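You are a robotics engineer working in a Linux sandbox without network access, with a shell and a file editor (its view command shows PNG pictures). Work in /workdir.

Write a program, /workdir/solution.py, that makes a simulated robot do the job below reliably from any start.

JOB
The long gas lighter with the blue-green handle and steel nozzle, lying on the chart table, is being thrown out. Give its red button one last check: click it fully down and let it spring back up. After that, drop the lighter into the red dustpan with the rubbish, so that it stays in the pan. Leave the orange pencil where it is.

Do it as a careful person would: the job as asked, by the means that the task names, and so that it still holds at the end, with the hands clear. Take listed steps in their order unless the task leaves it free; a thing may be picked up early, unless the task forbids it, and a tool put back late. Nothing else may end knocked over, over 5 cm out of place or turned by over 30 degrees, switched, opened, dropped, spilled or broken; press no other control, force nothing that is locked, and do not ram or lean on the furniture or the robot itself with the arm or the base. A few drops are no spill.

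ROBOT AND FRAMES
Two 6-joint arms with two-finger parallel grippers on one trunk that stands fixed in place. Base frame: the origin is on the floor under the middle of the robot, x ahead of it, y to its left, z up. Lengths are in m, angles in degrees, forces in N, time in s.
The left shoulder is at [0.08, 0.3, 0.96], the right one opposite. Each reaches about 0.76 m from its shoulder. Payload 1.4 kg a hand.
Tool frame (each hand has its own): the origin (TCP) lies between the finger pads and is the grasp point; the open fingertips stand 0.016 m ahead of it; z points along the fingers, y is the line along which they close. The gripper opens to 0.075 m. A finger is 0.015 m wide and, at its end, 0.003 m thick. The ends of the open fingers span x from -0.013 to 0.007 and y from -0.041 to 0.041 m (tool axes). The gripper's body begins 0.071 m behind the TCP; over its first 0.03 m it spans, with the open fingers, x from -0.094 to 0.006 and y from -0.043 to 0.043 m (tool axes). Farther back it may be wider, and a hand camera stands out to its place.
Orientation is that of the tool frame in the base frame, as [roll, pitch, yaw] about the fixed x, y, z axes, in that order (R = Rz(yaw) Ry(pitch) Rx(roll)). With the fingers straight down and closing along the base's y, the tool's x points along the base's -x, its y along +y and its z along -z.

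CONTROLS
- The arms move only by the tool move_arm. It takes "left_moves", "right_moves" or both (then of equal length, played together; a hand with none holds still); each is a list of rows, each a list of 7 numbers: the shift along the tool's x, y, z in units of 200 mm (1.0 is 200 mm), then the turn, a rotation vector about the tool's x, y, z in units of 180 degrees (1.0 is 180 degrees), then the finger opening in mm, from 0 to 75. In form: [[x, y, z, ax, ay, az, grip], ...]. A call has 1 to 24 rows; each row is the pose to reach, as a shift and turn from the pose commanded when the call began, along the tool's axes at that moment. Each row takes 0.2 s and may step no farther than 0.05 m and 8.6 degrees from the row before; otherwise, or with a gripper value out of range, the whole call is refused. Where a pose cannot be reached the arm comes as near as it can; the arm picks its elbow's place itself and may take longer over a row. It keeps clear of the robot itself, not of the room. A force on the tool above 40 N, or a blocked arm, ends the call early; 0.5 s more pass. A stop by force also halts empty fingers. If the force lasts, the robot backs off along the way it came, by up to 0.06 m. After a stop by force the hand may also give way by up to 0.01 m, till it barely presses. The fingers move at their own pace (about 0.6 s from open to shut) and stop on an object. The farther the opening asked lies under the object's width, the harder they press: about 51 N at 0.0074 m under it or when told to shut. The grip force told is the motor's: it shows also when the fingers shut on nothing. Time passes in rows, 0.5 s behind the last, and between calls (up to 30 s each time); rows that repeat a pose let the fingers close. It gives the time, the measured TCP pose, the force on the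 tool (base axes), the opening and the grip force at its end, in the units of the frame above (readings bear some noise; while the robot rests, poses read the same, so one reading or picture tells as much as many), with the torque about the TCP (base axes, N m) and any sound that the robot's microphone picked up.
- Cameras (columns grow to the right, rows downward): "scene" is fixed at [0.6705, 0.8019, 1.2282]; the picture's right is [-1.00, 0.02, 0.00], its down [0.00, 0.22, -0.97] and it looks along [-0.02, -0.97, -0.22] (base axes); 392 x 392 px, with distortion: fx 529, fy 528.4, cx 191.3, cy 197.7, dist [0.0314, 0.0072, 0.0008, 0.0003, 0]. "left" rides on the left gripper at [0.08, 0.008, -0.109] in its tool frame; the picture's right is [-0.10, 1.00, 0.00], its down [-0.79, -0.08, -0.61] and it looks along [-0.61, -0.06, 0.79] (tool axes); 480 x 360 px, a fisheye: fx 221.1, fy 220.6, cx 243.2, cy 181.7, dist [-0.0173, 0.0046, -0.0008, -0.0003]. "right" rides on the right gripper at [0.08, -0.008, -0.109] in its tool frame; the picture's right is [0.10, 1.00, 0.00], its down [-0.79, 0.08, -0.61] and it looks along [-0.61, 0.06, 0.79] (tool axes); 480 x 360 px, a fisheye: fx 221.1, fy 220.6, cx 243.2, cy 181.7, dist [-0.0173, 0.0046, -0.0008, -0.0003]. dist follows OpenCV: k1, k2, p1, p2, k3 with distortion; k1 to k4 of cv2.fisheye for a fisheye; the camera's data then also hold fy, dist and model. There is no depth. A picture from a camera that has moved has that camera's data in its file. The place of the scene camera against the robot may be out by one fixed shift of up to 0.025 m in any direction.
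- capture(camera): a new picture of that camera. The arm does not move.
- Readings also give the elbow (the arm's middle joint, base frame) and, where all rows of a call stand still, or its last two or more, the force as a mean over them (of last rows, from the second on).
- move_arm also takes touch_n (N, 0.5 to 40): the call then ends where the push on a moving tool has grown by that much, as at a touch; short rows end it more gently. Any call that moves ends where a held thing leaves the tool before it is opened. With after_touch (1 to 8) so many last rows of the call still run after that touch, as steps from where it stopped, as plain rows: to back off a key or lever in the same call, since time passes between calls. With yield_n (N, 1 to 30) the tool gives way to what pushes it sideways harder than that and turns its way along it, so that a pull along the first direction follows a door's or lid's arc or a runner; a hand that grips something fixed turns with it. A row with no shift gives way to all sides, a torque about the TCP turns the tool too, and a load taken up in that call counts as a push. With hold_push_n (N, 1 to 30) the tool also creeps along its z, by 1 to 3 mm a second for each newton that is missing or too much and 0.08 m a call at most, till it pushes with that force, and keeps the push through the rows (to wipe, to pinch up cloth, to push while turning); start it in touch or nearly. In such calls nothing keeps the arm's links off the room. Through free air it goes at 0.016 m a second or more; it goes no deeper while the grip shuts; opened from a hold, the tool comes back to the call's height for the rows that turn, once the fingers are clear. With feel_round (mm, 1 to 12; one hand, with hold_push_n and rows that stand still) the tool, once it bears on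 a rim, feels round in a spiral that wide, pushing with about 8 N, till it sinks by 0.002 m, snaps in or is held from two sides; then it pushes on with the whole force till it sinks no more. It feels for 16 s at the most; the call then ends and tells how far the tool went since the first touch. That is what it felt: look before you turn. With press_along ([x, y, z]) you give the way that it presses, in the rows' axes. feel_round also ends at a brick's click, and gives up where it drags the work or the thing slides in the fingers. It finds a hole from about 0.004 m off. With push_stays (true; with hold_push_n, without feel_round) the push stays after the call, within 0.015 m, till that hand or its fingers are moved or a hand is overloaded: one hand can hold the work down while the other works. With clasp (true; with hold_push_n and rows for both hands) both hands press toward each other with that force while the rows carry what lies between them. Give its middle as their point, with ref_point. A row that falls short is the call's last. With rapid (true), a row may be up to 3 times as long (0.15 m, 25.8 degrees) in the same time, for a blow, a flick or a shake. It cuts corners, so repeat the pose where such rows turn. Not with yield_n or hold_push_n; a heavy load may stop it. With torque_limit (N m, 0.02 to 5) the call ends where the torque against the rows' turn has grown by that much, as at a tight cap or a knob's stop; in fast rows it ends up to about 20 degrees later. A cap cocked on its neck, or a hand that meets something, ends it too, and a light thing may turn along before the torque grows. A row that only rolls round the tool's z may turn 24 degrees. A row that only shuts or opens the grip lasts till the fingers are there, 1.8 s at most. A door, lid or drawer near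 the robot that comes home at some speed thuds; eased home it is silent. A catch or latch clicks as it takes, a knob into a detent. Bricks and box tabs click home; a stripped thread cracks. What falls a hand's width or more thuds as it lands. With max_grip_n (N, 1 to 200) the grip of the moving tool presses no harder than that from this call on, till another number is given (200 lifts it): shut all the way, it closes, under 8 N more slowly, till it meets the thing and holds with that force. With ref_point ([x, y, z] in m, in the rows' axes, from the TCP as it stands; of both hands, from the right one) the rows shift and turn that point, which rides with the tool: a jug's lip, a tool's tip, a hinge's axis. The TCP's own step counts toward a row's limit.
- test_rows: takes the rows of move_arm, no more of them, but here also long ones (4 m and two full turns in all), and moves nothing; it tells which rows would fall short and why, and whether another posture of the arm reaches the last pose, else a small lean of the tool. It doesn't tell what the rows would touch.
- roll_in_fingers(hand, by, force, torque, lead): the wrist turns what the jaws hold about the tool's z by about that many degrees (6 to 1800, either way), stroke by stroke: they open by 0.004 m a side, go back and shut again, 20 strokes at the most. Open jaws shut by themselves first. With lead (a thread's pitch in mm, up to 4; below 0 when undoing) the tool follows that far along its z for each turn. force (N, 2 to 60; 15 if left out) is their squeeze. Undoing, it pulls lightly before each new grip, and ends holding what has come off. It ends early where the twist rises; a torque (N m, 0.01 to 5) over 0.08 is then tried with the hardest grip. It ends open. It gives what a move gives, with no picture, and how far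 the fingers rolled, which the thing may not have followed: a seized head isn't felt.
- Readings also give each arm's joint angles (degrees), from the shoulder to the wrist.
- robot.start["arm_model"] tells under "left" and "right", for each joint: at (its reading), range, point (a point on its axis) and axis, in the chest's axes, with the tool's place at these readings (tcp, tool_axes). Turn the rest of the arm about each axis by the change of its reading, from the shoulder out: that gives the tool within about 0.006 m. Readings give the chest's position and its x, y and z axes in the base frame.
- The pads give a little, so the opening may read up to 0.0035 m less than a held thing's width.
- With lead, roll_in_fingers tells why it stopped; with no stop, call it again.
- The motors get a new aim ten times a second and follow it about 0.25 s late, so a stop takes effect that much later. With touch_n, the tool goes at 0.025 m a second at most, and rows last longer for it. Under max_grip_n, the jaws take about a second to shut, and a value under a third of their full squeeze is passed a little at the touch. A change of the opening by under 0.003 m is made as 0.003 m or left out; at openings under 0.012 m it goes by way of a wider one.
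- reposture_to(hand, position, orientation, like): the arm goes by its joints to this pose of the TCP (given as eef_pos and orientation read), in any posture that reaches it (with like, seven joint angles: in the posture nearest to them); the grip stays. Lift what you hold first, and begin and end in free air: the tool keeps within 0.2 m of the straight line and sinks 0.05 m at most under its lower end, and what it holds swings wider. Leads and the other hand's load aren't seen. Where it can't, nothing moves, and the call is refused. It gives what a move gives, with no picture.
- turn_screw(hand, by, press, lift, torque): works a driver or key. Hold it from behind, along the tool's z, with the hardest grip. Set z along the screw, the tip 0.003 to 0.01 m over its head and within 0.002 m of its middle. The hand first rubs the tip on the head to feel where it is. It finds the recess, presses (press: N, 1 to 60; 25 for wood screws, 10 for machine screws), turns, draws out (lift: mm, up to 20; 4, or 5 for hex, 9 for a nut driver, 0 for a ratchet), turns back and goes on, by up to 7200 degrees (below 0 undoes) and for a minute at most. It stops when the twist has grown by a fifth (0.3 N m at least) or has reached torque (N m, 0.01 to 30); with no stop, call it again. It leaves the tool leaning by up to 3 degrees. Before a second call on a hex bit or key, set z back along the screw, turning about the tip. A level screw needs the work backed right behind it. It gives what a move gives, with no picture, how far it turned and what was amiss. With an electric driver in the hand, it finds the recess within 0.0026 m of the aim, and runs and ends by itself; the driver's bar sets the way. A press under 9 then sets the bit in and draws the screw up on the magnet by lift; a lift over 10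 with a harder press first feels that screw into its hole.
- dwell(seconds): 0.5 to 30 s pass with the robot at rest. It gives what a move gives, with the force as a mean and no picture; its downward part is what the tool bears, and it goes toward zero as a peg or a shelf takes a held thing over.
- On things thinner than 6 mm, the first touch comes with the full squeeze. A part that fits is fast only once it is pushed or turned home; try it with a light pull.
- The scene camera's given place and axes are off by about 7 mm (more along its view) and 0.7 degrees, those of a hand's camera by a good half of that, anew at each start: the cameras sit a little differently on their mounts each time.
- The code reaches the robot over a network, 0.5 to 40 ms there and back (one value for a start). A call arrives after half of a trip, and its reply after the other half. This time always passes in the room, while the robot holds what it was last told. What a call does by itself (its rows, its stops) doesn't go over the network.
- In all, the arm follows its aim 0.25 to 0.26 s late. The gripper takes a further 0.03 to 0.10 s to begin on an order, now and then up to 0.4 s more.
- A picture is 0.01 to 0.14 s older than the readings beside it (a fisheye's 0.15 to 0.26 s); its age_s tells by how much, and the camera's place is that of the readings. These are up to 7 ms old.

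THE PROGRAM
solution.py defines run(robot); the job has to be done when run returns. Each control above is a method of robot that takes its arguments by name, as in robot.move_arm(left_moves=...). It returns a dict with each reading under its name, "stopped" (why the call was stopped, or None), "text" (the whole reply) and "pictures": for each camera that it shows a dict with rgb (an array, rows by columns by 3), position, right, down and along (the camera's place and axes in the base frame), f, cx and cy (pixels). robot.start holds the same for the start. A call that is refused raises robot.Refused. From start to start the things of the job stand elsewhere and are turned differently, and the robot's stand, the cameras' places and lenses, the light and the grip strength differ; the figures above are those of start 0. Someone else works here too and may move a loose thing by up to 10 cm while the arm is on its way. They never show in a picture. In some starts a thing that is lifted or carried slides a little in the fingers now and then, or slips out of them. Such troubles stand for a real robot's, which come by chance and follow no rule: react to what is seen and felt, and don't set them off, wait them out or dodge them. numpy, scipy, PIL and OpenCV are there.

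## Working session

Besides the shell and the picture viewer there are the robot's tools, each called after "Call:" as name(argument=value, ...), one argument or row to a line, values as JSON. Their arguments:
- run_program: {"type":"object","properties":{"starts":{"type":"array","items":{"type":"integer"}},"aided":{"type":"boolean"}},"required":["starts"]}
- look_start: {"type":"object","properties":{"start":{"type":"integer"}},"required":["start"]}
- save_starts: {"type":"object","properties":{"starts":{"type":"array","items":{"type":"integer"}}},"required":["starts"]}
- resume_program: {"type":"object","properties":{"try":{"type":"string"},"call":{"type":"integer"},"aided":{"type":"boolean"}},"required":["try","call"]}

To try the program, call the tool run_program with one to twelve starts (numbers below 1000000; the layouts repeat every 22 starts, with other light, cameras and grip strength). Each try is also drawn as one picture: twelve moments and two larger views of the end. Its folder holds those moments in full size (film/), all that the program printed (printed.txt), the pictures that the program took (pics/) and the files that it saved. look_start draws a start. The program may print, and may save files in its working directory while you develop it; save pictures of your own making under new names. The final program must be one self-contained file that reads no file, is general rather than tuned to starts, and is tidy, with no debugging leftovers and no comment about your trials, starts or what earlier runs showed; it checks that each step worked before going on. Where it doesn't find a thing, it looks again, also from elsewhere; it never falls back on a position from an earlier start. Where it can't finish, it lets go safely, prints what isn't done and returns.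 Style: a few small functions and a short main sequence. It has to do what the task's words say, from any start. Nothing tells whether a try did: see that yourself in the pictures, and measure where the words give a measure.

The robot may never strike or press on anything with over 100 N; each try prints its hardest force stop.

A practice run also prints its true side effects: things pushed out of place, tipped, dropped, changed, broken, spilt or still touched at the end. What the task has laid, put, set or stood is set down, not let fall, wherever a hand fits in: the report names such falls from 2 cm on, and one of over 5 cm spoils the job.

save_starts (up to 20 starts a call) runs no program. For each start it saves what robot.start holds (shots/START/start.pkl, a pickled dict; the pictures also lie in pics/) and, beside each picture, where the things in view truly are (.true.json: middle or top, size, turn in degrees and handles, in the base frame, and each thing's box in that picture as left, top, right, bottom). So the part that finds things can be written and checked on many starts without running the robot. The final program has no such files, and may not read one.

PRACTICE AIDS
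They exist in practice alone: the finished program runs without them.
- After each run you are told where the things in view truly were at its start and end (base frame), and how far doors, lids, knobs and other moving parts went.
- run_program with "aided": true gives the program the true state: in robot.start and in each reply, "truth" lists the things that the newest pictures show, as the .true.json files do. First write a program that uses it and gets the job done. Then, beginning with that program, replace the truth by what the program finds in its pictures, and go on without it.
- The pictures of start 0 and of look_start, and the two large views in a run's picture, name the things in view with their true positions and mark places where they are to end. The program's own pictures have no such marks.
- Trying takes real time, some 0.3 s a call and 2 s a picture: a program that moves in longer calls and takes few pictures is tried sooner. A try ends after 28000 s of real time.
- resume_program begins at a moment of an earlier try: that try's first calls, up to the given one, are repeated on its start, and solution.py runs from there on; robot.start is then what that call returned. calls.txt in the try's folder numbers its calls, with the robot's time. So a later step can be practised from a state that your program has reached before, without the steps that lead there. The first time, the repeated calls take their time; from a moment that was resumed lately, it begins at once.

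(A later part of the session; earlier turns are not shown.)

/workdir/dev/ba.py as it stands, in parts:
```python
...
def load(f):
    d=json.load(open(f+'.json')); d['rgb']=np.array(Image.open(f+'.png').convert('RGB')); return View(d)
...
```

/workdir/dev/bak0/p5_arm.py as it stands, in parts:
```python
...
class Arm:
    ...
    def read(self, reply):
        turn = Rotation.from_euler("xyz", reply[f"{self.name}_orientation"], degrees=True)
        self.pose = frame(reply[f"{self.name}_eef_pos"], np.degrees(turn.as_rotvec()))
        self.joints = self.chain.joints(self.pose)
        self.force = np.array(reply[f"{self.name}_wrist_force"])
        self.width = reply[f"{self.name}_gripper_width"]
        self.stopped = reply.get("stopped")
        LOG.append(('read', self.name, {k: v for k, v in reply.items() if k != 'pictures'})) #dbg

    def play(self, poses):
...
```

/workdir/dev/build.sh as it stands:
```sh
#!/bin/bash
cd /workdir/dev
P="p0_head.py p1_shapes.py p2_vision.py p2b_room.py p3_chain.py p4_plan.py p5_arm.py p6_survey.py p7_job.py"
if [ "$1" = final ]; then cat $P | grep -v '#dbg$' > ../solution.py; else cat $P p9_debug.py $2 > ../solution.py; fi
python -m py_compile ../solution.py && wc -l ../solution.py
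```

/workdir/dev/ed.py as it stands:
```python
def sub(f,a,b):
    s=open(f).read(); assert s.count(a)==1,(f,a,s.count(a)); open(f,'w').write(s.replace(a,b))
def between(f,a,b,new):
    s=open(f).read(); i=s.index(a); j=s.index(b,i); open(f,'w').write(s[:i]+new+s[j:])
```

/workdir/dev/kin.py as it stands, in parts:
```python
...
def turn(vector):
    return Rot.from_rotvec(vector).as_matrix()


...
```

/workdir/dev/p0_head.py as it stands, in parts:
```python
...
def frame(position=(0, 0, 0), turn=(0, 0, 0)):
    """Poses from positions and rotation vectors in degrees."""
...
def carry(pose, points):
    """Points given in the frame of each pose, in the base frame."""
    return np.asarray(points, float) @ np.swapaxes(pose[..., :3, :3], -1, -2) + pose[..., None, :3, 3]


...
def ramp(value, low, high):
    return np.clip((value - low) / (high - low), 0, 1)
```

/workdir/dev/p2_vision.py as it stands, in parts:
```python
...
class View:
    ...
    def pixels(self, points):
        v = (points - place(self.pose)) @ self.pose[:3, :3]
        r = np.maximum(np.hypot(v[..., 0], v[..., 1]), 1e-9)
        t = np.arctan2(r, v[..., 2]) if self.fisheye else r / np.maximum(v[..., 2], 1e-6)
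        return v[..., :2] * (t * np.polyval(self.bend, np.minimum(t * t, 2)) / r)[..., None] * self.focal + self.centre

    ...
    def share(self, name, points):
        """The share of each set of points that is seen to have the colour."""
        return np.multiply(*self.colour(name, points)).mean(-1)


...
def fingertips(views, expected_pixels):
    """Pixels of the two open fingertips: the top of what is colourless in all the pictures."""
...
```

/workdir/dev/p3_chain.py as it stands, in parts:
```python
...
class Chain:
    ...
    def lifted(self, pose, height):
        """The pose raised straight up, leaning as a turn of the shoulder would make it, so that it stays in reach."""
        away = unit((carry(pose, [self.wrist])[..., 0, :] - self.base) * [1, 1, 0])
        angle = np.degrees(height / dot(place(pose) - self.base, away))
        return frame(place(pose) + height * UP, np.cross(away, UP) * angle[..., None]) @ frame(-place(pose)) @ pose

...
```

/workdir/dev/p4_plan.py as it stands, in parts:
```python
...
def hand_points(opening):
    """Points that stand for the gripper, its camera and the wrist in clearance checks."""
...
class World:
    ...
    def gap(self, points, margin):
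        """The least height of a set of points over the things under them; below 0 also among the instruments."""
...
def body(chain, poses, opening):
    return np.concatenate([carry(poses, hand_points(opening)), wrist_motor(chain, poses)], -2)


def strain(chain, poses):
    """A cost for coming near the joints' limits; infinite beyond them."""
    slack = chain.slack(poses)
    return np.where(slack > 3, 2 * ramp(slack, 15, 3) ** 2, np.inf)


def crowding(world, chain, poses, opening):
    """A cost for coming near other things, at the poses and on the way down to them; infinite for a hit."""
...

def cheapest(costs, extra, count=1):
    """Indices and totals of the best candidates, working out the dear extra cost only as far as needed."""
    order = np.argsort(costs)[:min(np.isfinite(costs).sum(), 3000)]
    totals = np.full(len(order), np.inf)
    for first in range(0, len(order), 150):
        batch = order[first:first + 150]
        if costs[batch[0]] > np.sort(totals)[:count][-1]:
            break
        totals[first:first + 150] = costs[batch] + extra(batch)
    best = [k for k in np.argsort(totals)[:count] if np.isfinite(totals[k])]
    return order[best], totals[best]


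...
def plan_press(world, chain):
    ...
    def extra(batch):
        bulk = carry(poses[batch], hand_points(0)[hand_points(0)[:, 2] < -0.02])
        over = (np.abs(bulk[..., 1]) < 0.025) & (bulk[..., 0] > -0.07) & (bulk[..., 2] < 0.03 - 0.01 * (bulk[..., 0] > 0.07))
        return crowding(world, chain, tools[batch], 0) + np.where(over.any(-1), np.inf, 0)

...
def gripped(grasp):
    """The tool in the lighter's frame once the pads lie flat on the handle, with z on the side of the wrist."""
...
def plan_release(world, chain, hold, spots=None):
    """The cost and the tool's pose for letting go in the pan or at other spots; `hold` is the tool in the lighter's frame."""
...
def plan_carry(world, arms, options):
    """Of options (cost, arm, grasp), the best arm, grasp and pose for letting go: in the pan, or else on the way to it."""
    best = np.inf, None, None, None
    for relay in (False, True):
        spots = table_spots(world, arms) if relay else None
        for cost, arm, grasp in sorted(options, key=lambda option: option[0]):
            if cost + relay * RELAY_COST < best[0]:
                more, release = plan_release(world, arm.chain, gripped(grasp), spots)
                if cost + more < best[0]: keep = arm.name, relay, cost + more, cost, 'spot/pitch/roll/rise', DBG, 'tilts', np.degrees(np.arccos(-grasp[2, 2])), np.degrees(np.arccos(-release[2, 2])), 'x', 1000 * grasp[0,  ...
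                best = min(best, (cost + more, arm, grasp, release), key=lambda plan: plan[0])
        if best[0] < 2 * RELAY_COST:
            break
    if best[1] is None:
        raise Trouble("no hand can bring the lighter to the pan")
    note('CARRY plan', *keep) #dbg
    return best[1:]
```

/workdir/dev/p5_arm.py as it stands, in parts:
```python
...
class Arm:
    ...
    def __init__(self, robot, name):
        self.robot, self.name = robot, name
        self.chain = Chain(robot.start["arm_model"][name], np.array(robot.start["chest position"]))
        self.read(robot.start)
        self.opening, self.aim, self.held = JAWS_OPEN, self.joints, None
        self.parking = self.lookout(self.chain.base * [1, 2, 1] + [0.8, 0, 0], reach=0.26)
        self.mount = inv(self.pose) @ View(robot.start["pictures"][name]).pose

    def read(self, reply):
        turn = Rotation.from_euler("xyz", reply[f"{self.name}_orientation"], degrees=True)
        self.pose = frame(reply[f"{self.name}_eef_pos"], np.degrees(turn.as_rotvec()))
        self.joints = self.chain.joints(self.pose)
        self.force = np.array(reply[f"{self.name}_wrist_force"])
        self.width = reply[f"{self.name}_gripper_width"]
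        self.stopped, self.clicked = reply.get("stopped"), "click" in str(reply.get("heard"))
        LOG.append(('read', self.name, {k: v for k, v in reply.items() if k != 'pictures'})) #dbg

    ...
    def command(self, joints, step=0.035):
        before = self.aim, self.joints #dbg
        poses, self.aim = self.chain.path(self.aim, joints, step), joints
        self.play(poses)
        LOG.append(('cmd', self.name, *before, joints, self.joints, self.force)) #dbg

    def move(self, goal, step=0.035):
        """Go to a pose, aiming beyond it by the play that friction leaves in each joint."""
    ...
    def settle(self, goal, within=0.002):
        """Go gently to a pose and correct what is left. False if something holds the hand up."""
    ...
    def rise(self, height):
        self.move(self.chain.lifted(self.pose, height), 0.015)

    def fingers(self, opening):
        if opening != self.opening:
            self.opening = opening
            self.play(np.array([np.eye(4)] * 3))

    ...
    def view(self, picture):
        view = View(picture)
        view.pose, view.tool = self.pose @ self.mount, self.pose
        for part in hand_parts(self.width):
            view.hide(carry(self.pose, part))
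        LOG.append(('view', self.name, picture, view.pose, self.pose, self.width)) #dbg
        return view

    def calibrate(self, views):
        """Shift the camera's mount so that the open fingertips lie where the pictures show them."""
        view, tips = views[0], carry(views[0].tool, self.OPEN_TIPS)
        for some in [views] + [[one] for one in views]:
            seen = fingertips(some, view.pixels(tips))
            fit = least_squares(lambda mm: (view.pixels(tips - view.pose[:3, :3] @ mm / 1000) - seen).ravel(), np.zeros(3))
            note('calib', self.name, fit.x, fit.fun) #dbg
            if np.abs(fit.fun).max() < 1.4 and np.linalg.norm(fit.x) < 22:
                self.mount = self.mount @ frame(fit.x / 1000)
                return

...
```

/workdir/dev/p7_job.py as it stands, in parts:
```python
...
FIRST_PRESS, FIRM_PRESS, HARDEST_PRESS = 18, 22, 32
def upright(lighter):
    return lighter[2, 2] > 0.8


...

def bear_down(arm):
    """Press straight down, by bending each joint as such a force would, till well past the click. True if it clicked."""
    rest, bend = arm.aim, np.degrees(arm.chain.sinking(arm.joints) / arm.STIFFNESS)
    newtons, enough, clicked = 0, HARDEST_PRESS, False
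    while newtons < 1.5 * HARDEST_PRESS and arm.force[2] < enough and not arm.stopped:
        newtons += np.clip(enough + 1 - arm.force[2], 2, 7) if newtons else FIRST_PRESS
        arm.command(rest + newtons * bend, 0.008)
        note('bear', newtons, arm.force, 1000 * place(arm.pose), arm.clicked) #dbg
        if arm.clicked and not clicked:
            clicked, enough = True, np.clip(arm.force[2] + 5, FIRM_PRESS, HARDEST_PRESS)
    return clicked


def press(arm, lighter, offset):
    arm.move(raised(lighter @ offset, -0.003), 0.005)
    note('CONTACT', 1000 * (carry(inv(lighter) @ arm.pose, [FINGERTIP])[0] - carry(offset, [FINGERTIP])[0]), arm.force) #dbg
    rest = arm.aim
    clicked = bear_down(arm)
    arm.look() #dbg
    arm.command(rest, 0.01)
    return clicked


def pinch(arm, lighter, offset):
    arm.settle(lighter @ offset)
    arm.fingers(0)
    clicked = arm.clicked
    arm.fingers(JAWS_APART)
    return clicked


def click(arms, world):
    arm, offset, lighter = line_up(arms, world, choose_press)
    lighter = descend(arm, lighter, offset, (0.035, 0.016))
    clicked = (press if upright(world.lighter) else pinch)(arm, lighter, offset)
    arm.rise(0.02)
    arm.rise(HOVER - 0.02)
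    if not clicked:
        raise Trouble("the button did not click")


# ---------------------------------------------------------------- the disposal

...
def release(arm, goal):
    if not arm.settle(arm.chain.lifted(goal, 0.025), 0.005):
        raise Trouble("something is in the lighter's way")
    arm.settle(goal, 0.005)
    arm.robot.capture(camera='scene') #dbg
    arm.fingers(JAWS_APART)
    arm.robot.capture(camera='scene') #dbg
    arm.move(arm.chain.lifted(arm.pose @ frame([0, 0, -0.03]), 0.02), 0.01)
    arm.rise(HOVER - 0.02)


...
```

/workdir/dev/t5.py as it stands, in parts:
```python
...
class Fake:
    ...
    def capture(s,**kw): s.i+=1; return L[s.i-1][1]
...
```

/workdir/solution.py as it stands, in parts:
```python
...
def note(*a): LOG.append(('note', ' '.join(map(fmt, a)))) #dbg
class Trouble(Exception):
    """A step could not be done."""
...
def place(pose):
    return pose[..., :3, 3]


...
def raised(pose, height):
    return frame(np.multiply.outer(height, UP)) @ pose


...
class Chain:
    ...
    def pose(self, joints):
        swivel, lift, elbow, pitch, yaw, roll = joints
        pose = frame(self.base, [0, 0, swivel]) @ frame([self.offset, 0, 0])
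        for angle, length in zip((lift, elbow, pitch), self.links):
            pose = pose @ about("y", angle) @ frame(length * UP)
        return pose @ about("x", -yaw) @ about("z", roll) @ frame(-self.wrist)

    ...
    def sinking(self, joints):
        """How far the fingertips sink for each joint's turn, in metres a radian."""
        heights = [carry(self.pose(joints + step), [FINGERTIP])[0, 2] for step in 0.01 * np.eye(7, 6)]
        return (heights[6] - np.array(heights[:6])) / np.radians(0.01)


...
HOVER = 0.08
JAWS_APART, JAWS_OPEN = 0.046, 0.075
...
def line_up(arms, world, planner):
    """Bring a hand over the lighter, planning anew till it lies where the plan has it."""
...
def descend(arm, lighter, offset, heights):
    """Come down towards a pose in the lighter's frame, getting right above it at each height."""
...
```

View /workdir/runs/017_start19/film.png

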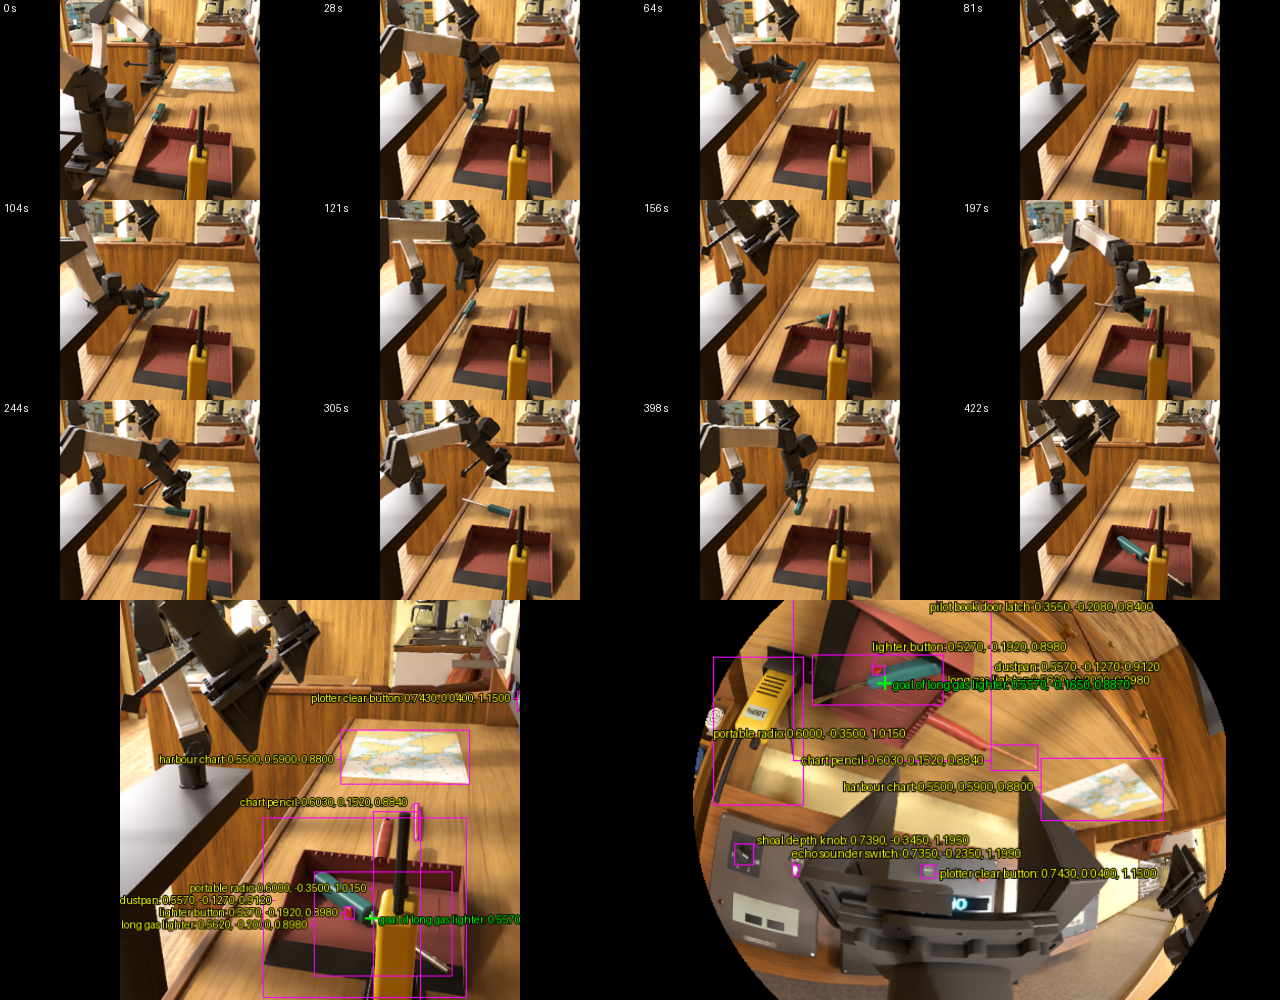

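```bash
cd /workdir/dev; python - <<'EOF'
exec(open('load.py').read())
import pickle
L=pickle.load(open('/workdir/runs/017_start19/log.pkl','rb')); prev=None
for e in L:
    if e[0]=='read':
        r=e[2]; t=r['time']; h=e[1]
        show=(176<t<187) or (250<t<259) or (294<t<306)
        if show and t!=prev:
            T={x['name']:x for x in r.get('truth',[])}; l=T.get('long gas lighter'); b=T.get('lighter button')
            print(t,h[0],np.round(r[h+'_eef_pos'],3),'w',r[h+'_gripper_width'],'F',r[h+'_wrist_force'][2],l and (l['centre'],l['yaw'],l['tilt']),b and (b['axis'],b['now']))
        prev=t
    if e[0]=='note' and show and e[1][:4] in('find','trac','tip ','CONT','held'): print('     ',e[1][:130])
EOF
```

```text
176.8 l [0.519 0.03  0.944] w 0.0 F 2.0 ([0.499, 0.009, 0.902], -133.0, 175) ([0.05, 0.06, 1.0], -0.0)
177.5 l [0.519 0.029 0.94 ] w 0.0 F -3.5 ([0.499, 0.009, 0.902], -133.0, 175) ([0.05, 0.06, 1.0], -0.0)
178.4 l [0.519 0.028 0.945] w 0.0 F -4.0 ([0.499, 0.009, 0.902], -133.0, 175) ([0.05, 0.06, 1.0], -0.0)
179.4 l [0.52  0.028 0.946] w 0.0 F -1.4 ([0.499, 0.009, 0.902], -133.0, 175) ([0.05, 0.06, 1.0], -0.0)
      track 0.86 0.79 0.00 [ 0.8 -0.6  0.1] [ 0.5  0.3 -0.1]
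      tip 0.02 [33.4  5.1 34.8] want [33.   1.9 19.6]
181.6 l [0.521 0.027 0.929] w 0.0 F 2.3 ([0.499, 0.008, 0.898], -133.0, 177) ([0.06, 0.0, 1.0], 0.0027)
      CONTACT [ 0.3  2.9 -1.8] [ 0.9 -1.6  2.3]
184.9 l [0.519 0.024 0.921] w 0.0 F 19.4 ([0.5, 0.006, 0.895], -133.0, 170) ([0.09, -0.15, 0.98], 0.003)
186.6 l [0.516 0.019 0.892] w 0.0 F 20.6 ([0.435, 0.111, 0.894], 171.0, 90) ([-0.16, -0.99, 0.0], -0.0)
250.5 r [0.498 0.092 0.92 ] w 0.0459 F -2.1 ([0.434, 0.104, 0.894], 171.0, 90) ([-0.15, -0.99, 0.0], -0.0)
251.5 r [0.498 0.092 0.92 ] w 0.0459 F -2.0 ([0.434, 0.104, 0.894], 171.0, 90) ([-0.15, -0.99, 0.0], -0.0)
      track 0.63 1.00 0.58 [-0.4  1.   0.1] [ 0.1 -0.4 -0.3]
      tip 0.01 [ 0.1 11.2  1.4] want [ 0.5 -0.8  0.1]
252.5 r [0.498 0.093 0.914] w 0.0459 F 0.9 ([0.434, 0.104, 0.894], 171.0, 90) ([-0.15, -0.99, 0.0], -0.0)
253.3 r [0.497 0.091 0.907] w 0.0459 F -1.1 ([0.434, 0.104, 0.894], 171.0, 90) ([-0.15, -0.99, 0.0], -0.0)
254.4 r [0.498 0.092 0.908] w 0.0234 F 2.9 ([0.435, 0.103, 0.897], 170.0, 73) ([-0.16, -0.94, -0.29], -0.0)
255.7 r [0.498 0.091 0.941] w 0.0165 F 1.3 ([0.44, 0.118, 0.901], 175.0, 128) ([-0.06, -0.78, 0.62], -0.0)
256.7 r [0.498 0.092 0.942] w 0.0 F 0.2 ([0.44, 0.133, 0.898], 174.0, 132) ([-0.08, -0.74, 0.66], -0.0)
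258.0 r [0.498 0.092 0.942] w 0.0459 F -0.3 ([0.44, 0.133, 0.898], 174.0, 132) ([-0.08, -0.74, 0.66], -0.0)
294.7 r [0.502 0.127 0.936] w 0.0459 F -2.0 ([0.44, 0.133, 0.898], 174.0, 132) ([-0.08, -0.74, 0.66], -0.0)
      track 0.63 0.91 0.00 [-4.7  2.4 -0.9] [ 0.2  0.1 -0.2]
      tip 0.01 [ 2.8 -3.1 20.4] want [ 0.5 -0.1 -0.8]
295.7 r [0.505 0.126 0.939] w 0.0459 F -1.4 ([0.44, 0.133, 0.898], 174.0, 132) ([-0.08, -0.74, 0.66], -0.0)
296.6 r [0.504 0.124 0.927] w 0.0459 F -2.3 ([0.44, 0.133, 0.898], 174.0, 132) ([-0.08, -0.74, 0.66], -0.0)
297.6 r [0.504 0.124 0.927] w 0.0459 F -1.2 ([0.44, 0.133, 0.898], 174.0, 132) ([-0.08, -0.74, 0.66], -0.0)
      track 0.63 1.00 0.00 [-0.4  0.8 -0.7] [ 0.3  1.2 -1. ]
      tip 0.01 [-0.  -0.6 11.5] want [ 0.5 -0.1 -0.8]
298.7 r [0.503 0.122 0.907] w 0.0459 F -0.2 ([0.44, 0.133, 0.898], 174.0, 132) ([-0.08, -0.74, 0.66], -0.0)
299.4 r [0.503 0.124 0.914] w 0.0459 F -1.7 ([0.44, 0.133, 0.898], 174.0, 132) ([-0.08, -0.74, 0.66], -0.0)
300.5 r [0.503 0.124 0.914] w 0.0357 F 0.7 ([0.44, 0.131, 0.898], 173.0, 131) ([-0.09, -0.75, 0.66], -0.0)
301.8 r [0.503 0.122 0.954] w 0.0357 F 2.1 ([0.439, 0.131, 0.935], 173.0, 129) ([-0.11, -0.77, 0.62], -0.0)
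302.8 r [0.502 0.122 0.954] w 0.0357 F 0.9 ([0.439, 0.131, 0.935], 173.0, 129) ([-0.11, -0.77, 0.62], -0.0)
      held 0.40 0.78 0.00 [ 2.6 -0.  -1.2] [-1.2 -1.7  0.2]
304.7 r [0.505 0.124 1.009] w 0.0 F -5.1 ([0.443, 0.131, 0.894], 155.0, 90) ([-0.42, -0.91, 0.0], -0.0)
```

```bash
cd /workdir/dev; python - <<'EOF'
from ed import *
between('p7_job.py','def bear_down','# ---------------------------------------------------------------- the disposal','''def bear_down(arm):
    """Press straight down, by bending each joint as such a force would, till well past the click or off the button."""
    rest, bend = arm.aim, np.degrees(arm.chain.sinking(arm.joints) / arm.STIFFNESS)
    newtons, enough, lowest = 0, HARDEST_PRESS, arm.pose[2, 3] - 0.025
    while newtons < 1.5 * HARDEST_PRESS and arm.force[2] < enough and arm.pose[2, 3] > lowest and not arm.stopped:
        newtons += np.clip(enough + 1 - arm.force[2], 2, 7) if newtons else FIRST_PRESS
        arm.command(rest + newtons * bend, 0.008)
        note('bear', newtons, arm.force, 1000 * place(arm.pose), arm.clicked) #dbg
        if arm.clicked:
            enough = np.clip(arm.force[2] + 5, FIRM_PRESS, enough)


def press(arm, goal):
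    arm.move(raised(goal, -0.003), 0.005)
    note('CONTACT', 1000 * place(arm.pose - goal), arm.force) #dbg
    rest = arm.aim
    bear_down(arm)
    arm.command(rest, 0.01)


def pinch(arm, goal):
    arm.settle(goal)
    arm.fingers(0)
    arm.fingers(JAWS_APART)


def click(arms, world):
    """Push the button fully down, which its click bears out, and take the hand off it."""
    arm, offset, lighter = line_up(arms, world, choose_press)
    lighter = descend(arm, lighter, offset, (0.035, 0.016))
    arm.clicked = False
    (press if upright(world.lighter) else pinch)(arm, lighter @ offset)
    arm.rise(0.02)
    arm.rise(HOVER - 0.02)
    if not arm.clicked:
        raise Trouble("the button did not click")


''')
sub('p5_arm.py','''        self.stopped, self.clicked = reply.get("stopped"), "click" in str(reply.get("heard"))
''','''        self.stopped = reply.get("stopped")
        self.clicked |= "click" in str(reply.get("heard"))
''')
sub('p5_arm.py','''        self.robot, self.name = robot, name
''','''        self.robot, self.name, self.clicked = robot, name, False
''')
sub('p7_job.py',"    arm.robot.capture(camera='scene') #dbg\n    arm.fingers(JAWS_APART)\n    arm.robot.capture(camera='scene') #dbg\n","    arm.fingers(JAWS_APART)\n")
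EOF
./build.sh final; awk 'length>120{print FILENAME":"FNR": "length}' ../solution.py; grep -c "" ../solution.py; grep -n "dbg\|note(\|LOG" ../solution.py
```

```text
1199 ../solution.py
../solution.py:36: 122
../solution.py:426: 127
../solution.py:613: 141
../solution.py:653: 125
../solution.py:669: 123
../solution.py:716: 126
../solution.py:725: 124
../solution.py:749: 134
../solution.py:760: 123
../solution.py:778: 121
../solution.py:866: 123
../solution.py:872: 122
../solution.py:1121: 124
1199
```

```bash
cd /workdir/dev; awk 'length>120 && !/#dbg$/{print FILENAME":"FNR": "$0}' p[0-7]*.py
```

```text
p0_head.py:42:     pose[..., :3, :3] = Rotation.from_rotvec(np.radians(turn).reshape(-1, 3)).as_matrix().reshape(pose[..., :3, :3].shape)
p2b_room.py:19:     top, rim = (view.share(colour, carry(edges[:, None], strip * [side, 1, 1])) for colour, side in (("bare", 1), ("rim", -1)))
p4_plan.py:96:     cost = sum(price * (world.gap(points, margin) < 0) for margin, price in ((0.002, np.float64(1e9)), (0.008, 3), (0.016, 1), (0.028, 0.5)))
p4_plan.py:136:         over = (np.abs(bulk[..., 1]) < 0.025) & (bulk[..., 0] > -0.07) & (bulk[..., 2] < 0.03 - 0.01 * (bulk[..., 0] > 0.07))
p4_plan.py:152:     costs = (pitch / 28) ** 2 + (roll / 14) ** 2 + (roll / 13) ** 4 + (80 * x if on_nozzle else ((x - 0.005) / 0.028) ** 2)
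p4_plan.py:199:     """The cost and the tool's pose for letting go in the pan or at other spots; `hold` is the tool in the lighter's frame."""
p4_plan.py:208:     costs = (spot_costs[:, None] + (pitch / 25) ** 2 + (roll / 45) ** 2).ravel() + (rise / 0.02) ** 2 + strain(chain, tools)
p4_plan.py:233:         totals = costs + strain(arm.chain, spots[:, None] @ poses) + plan_release(world, arm.chain, gripped(poses[costs.argmin()]))[0]
p4_plan.py:244:     """Of options (cost, arm, grasp), the best arm, grasp and pose for letting go: in the pan, or else on the way to it."""
p5_arm.py:4:     """One arm. `aim` holds its joints as commanded, `joints` as read; `held` is the tool in the held lighter's frame."""
p5_arm.py:99:             fit = least_squares(lambda mm: (view.pixels(tips - view.pose[:3, :3] @ mm / 1000) - seen).ravel(), np.zeros(3))
p5_arm.py:106:         """A pose high and close to the body from which the camera sees the table round a target, or to one side of it."""
p7_job.py:107:     """Carry the lighter over its place, planning anew if it has slid or the pan stands elsewhere. Gives the tool's goal."""
```

```bash
cd /workdir/dev; python - <<'EOF'
from ed import *
sub('p0_head.py','''    pose[..., :3, :3] = Rotation.from_rotvec(np.radians(turn).reshape(-1, 3)).as_matrix().reshape(pose[..., :3, :3].shape)
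''','''    axes = Rotation.from_rotvec(np.radians(turn).reshape(-1, 3)).as_matrix()
    pose[..., :3, :3] = axes.reshape(turn.shape + (3,))
''')
sub('p2b_room.py','''    top, rim = (view.share(colour, carry(edges[:, None], strip * [side, 1, 1])) for colour, side in (("bare", 1), ("rim", -1)))
''','''    top = view.share("bare", carry(edges[:, None], strip))
    rim = view.share("rim", carry(edges[:, None], strip * [-1, 1, 1]))
''')
between('p4_plan.py','    cost = sum(price','def cheapest','''    hit = (world.gap(points, 0.002) < 0) | (world.gap(body(chain, chain.lifted(poses, HOVER), opening), 0.004) < 0)
    cost = sum(price * (world.gap(points, margin) < 0) for margin, price in ((0.008, 3), (0.016, 1), (0.028, 0.5)))
    bulk = points[..., np.r_[hand_points(opening)[:, 2] < -0.02, [True] * 4], :]
    return np.where(hit, np.inf, cost + 8 * ramp(world.gap(bulk, 0.004), 0.025, 0.005) ** 2)


''')
between('p4_plan.py','        bulk = carry(poses[batch]','        return crowding(world, chain, tools[batch], 0)','''        x, y, z = np.moveaxis(carry(poses[batch], hand_points(0)[hand_points(0)[:, 2] < -0.02]), -1, 0)
        on_lighter = (np.abs(y) < 0.025) & (x > -0.07) & (z < np.where(x > 0.07, 0.02, 0.03))
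''')
sub('p4_plan.py','np.where(over.any(-1), np.inf, 0)','np.where(on_lighter.any(-1), np.inf, 0)')
sub('p4_plan.py','''    costs = (pitch / 28) ** 2 + (roll / 14) ** 2 + (roll / 13) ** 4 + (80 * x if on_nozzle else ((x - 0.005) / 0.028) ** 2)
''','''    imbalance = 80 * x if on_nozzle else ((x - 0.005) / 0.028) ** 2
    costs = imbalance + (pitch / 28) ** 2 + (roll / 14) ** 2 + (roll / 13) ** 4
''')
sub('p4_plan.py','''for letting go in the pan or at other spots; `hold` is the tool in the lighter's frame."""''','''for letting go, in the pan or at other spots, with a hold from `gripped`."""''')
sub('p4_plan.py','''    costs = (spot_costs[:, None] + (pitch / 25) ** 2 + (roll / 45) ** 2).ravel() + (rise / 0.02) ** 2 + strain(chain, tools)
''','''    costs = (spot_costs[:, None] + (pitch / 25) ** 2 + (roll / 45) ** 2).ravel()
    costs += (rise / 0.02) ** 2 + strain(chain, tools)
''')
sub('p4_plan.py','''        totals = costs + strain(arm.chain, spots[:, None] @ poses) + plan_release(world, arm.chain, gripped(poses[costs.argmin()]))[0]
''','''        letting_go, _ = plan_release(world, arm.chain, gripped(poses[costs.argmin()]))
        totals = costs + strain(arm.chain, spots[:, None] @ poses) + letting_go
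''')
sub('p4_plan.py','''"""Of options (cost, arm, grasp), the best arm, grasp and pose for letting go: in the pan, or else on the way to it."""''','''"""Of options (cost, arm, grasp), the best arm, grasp and pose for letting go: in the pan, or on the way there."""''')
sub('p5_arm.py','''"""One arm. `aim` holds its joints as commanded, `joints` as read; `held` is the tool in the held lighter's frame."""''','''"""One arm. `aim` is its joints as commanded, `joints` as read, `held` the tool in the held lighter's frame."""''')
sub('p5_arm.py','''        for some in [views] + [[one] for one in views]:
            seen = fingertips(some, view.pixels(tips))
            fit = least_squares(lambda mm: (view.pixels(tips - view.pose[:3, :3] @ mm / 1000) - seen).ravel(), np.zeros(3))
''','''
        def miss(millimetres, seen):
            return (view.pixels(tips - view.pose[:3, :3] @ millimetres / 1000) - seen).ravel()

        for some in [views] + [[one] for one in views]:
            fit = least_squares(miss, np.zeros(3), args=(fingertips(some, view.pixels(tips)),))
''')
sub('p5_arm.py','''"""A pose high and close to the body from which the camera sees the table round a target, or to one side of it."""''','''"""A high pose near the body from which the camera sees the table round a target, or to one side of it."""''')
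sub('p7_job.py','''"""Carry the lighter over its place, planning anew if it has slid or the pan stands elsewhere. Gives the tool's goal."""''','''"""Carry the lighter over its place and give the tool's goal, planning anew if it slid or the pan is elsewhere."""''')
EOF
./build.sh; awk 'length>120 && !/#dbg$/{print FILENAME":"FNR": "$0}' p[0-7]*.py; python t7.py "[0,4,9,17]" | sed 's/spot\/pitch\/roll\/rise //'
```

```text
1259 ../solution.py
 0 CARRY plan left False 3.62 0.48 (0.80 -10.00 50.00 15.00) tilts 11.38 49.28 x 6.10 roll 7.00 2s
 4 CARRY plan left True 9.37 0.75 (8.40 0.00 -20.00 5.00) tilts 11.38 21.86 x 6.10 roll -7.00 15s -> [0.54 0.04 0.9 ] 60
     CARRY plan right False 3.35 1.99 (0.80 0.00 10.00 2.00) tilts 36.58 37.18 x 0.89 roll -7.00 16s
 9 CARRY plan left False 7.88 1.39 (1.50 0.00 60.00 26.00) tilts 9.00 60.41 x 36.10 roll 0.00 2s
17 CARRY plan left False 8.62 2.80 (2.00 0.00 -50.00 25.00) tilts 36.00 58.67 x 39.11 roll 0.00 1s
```

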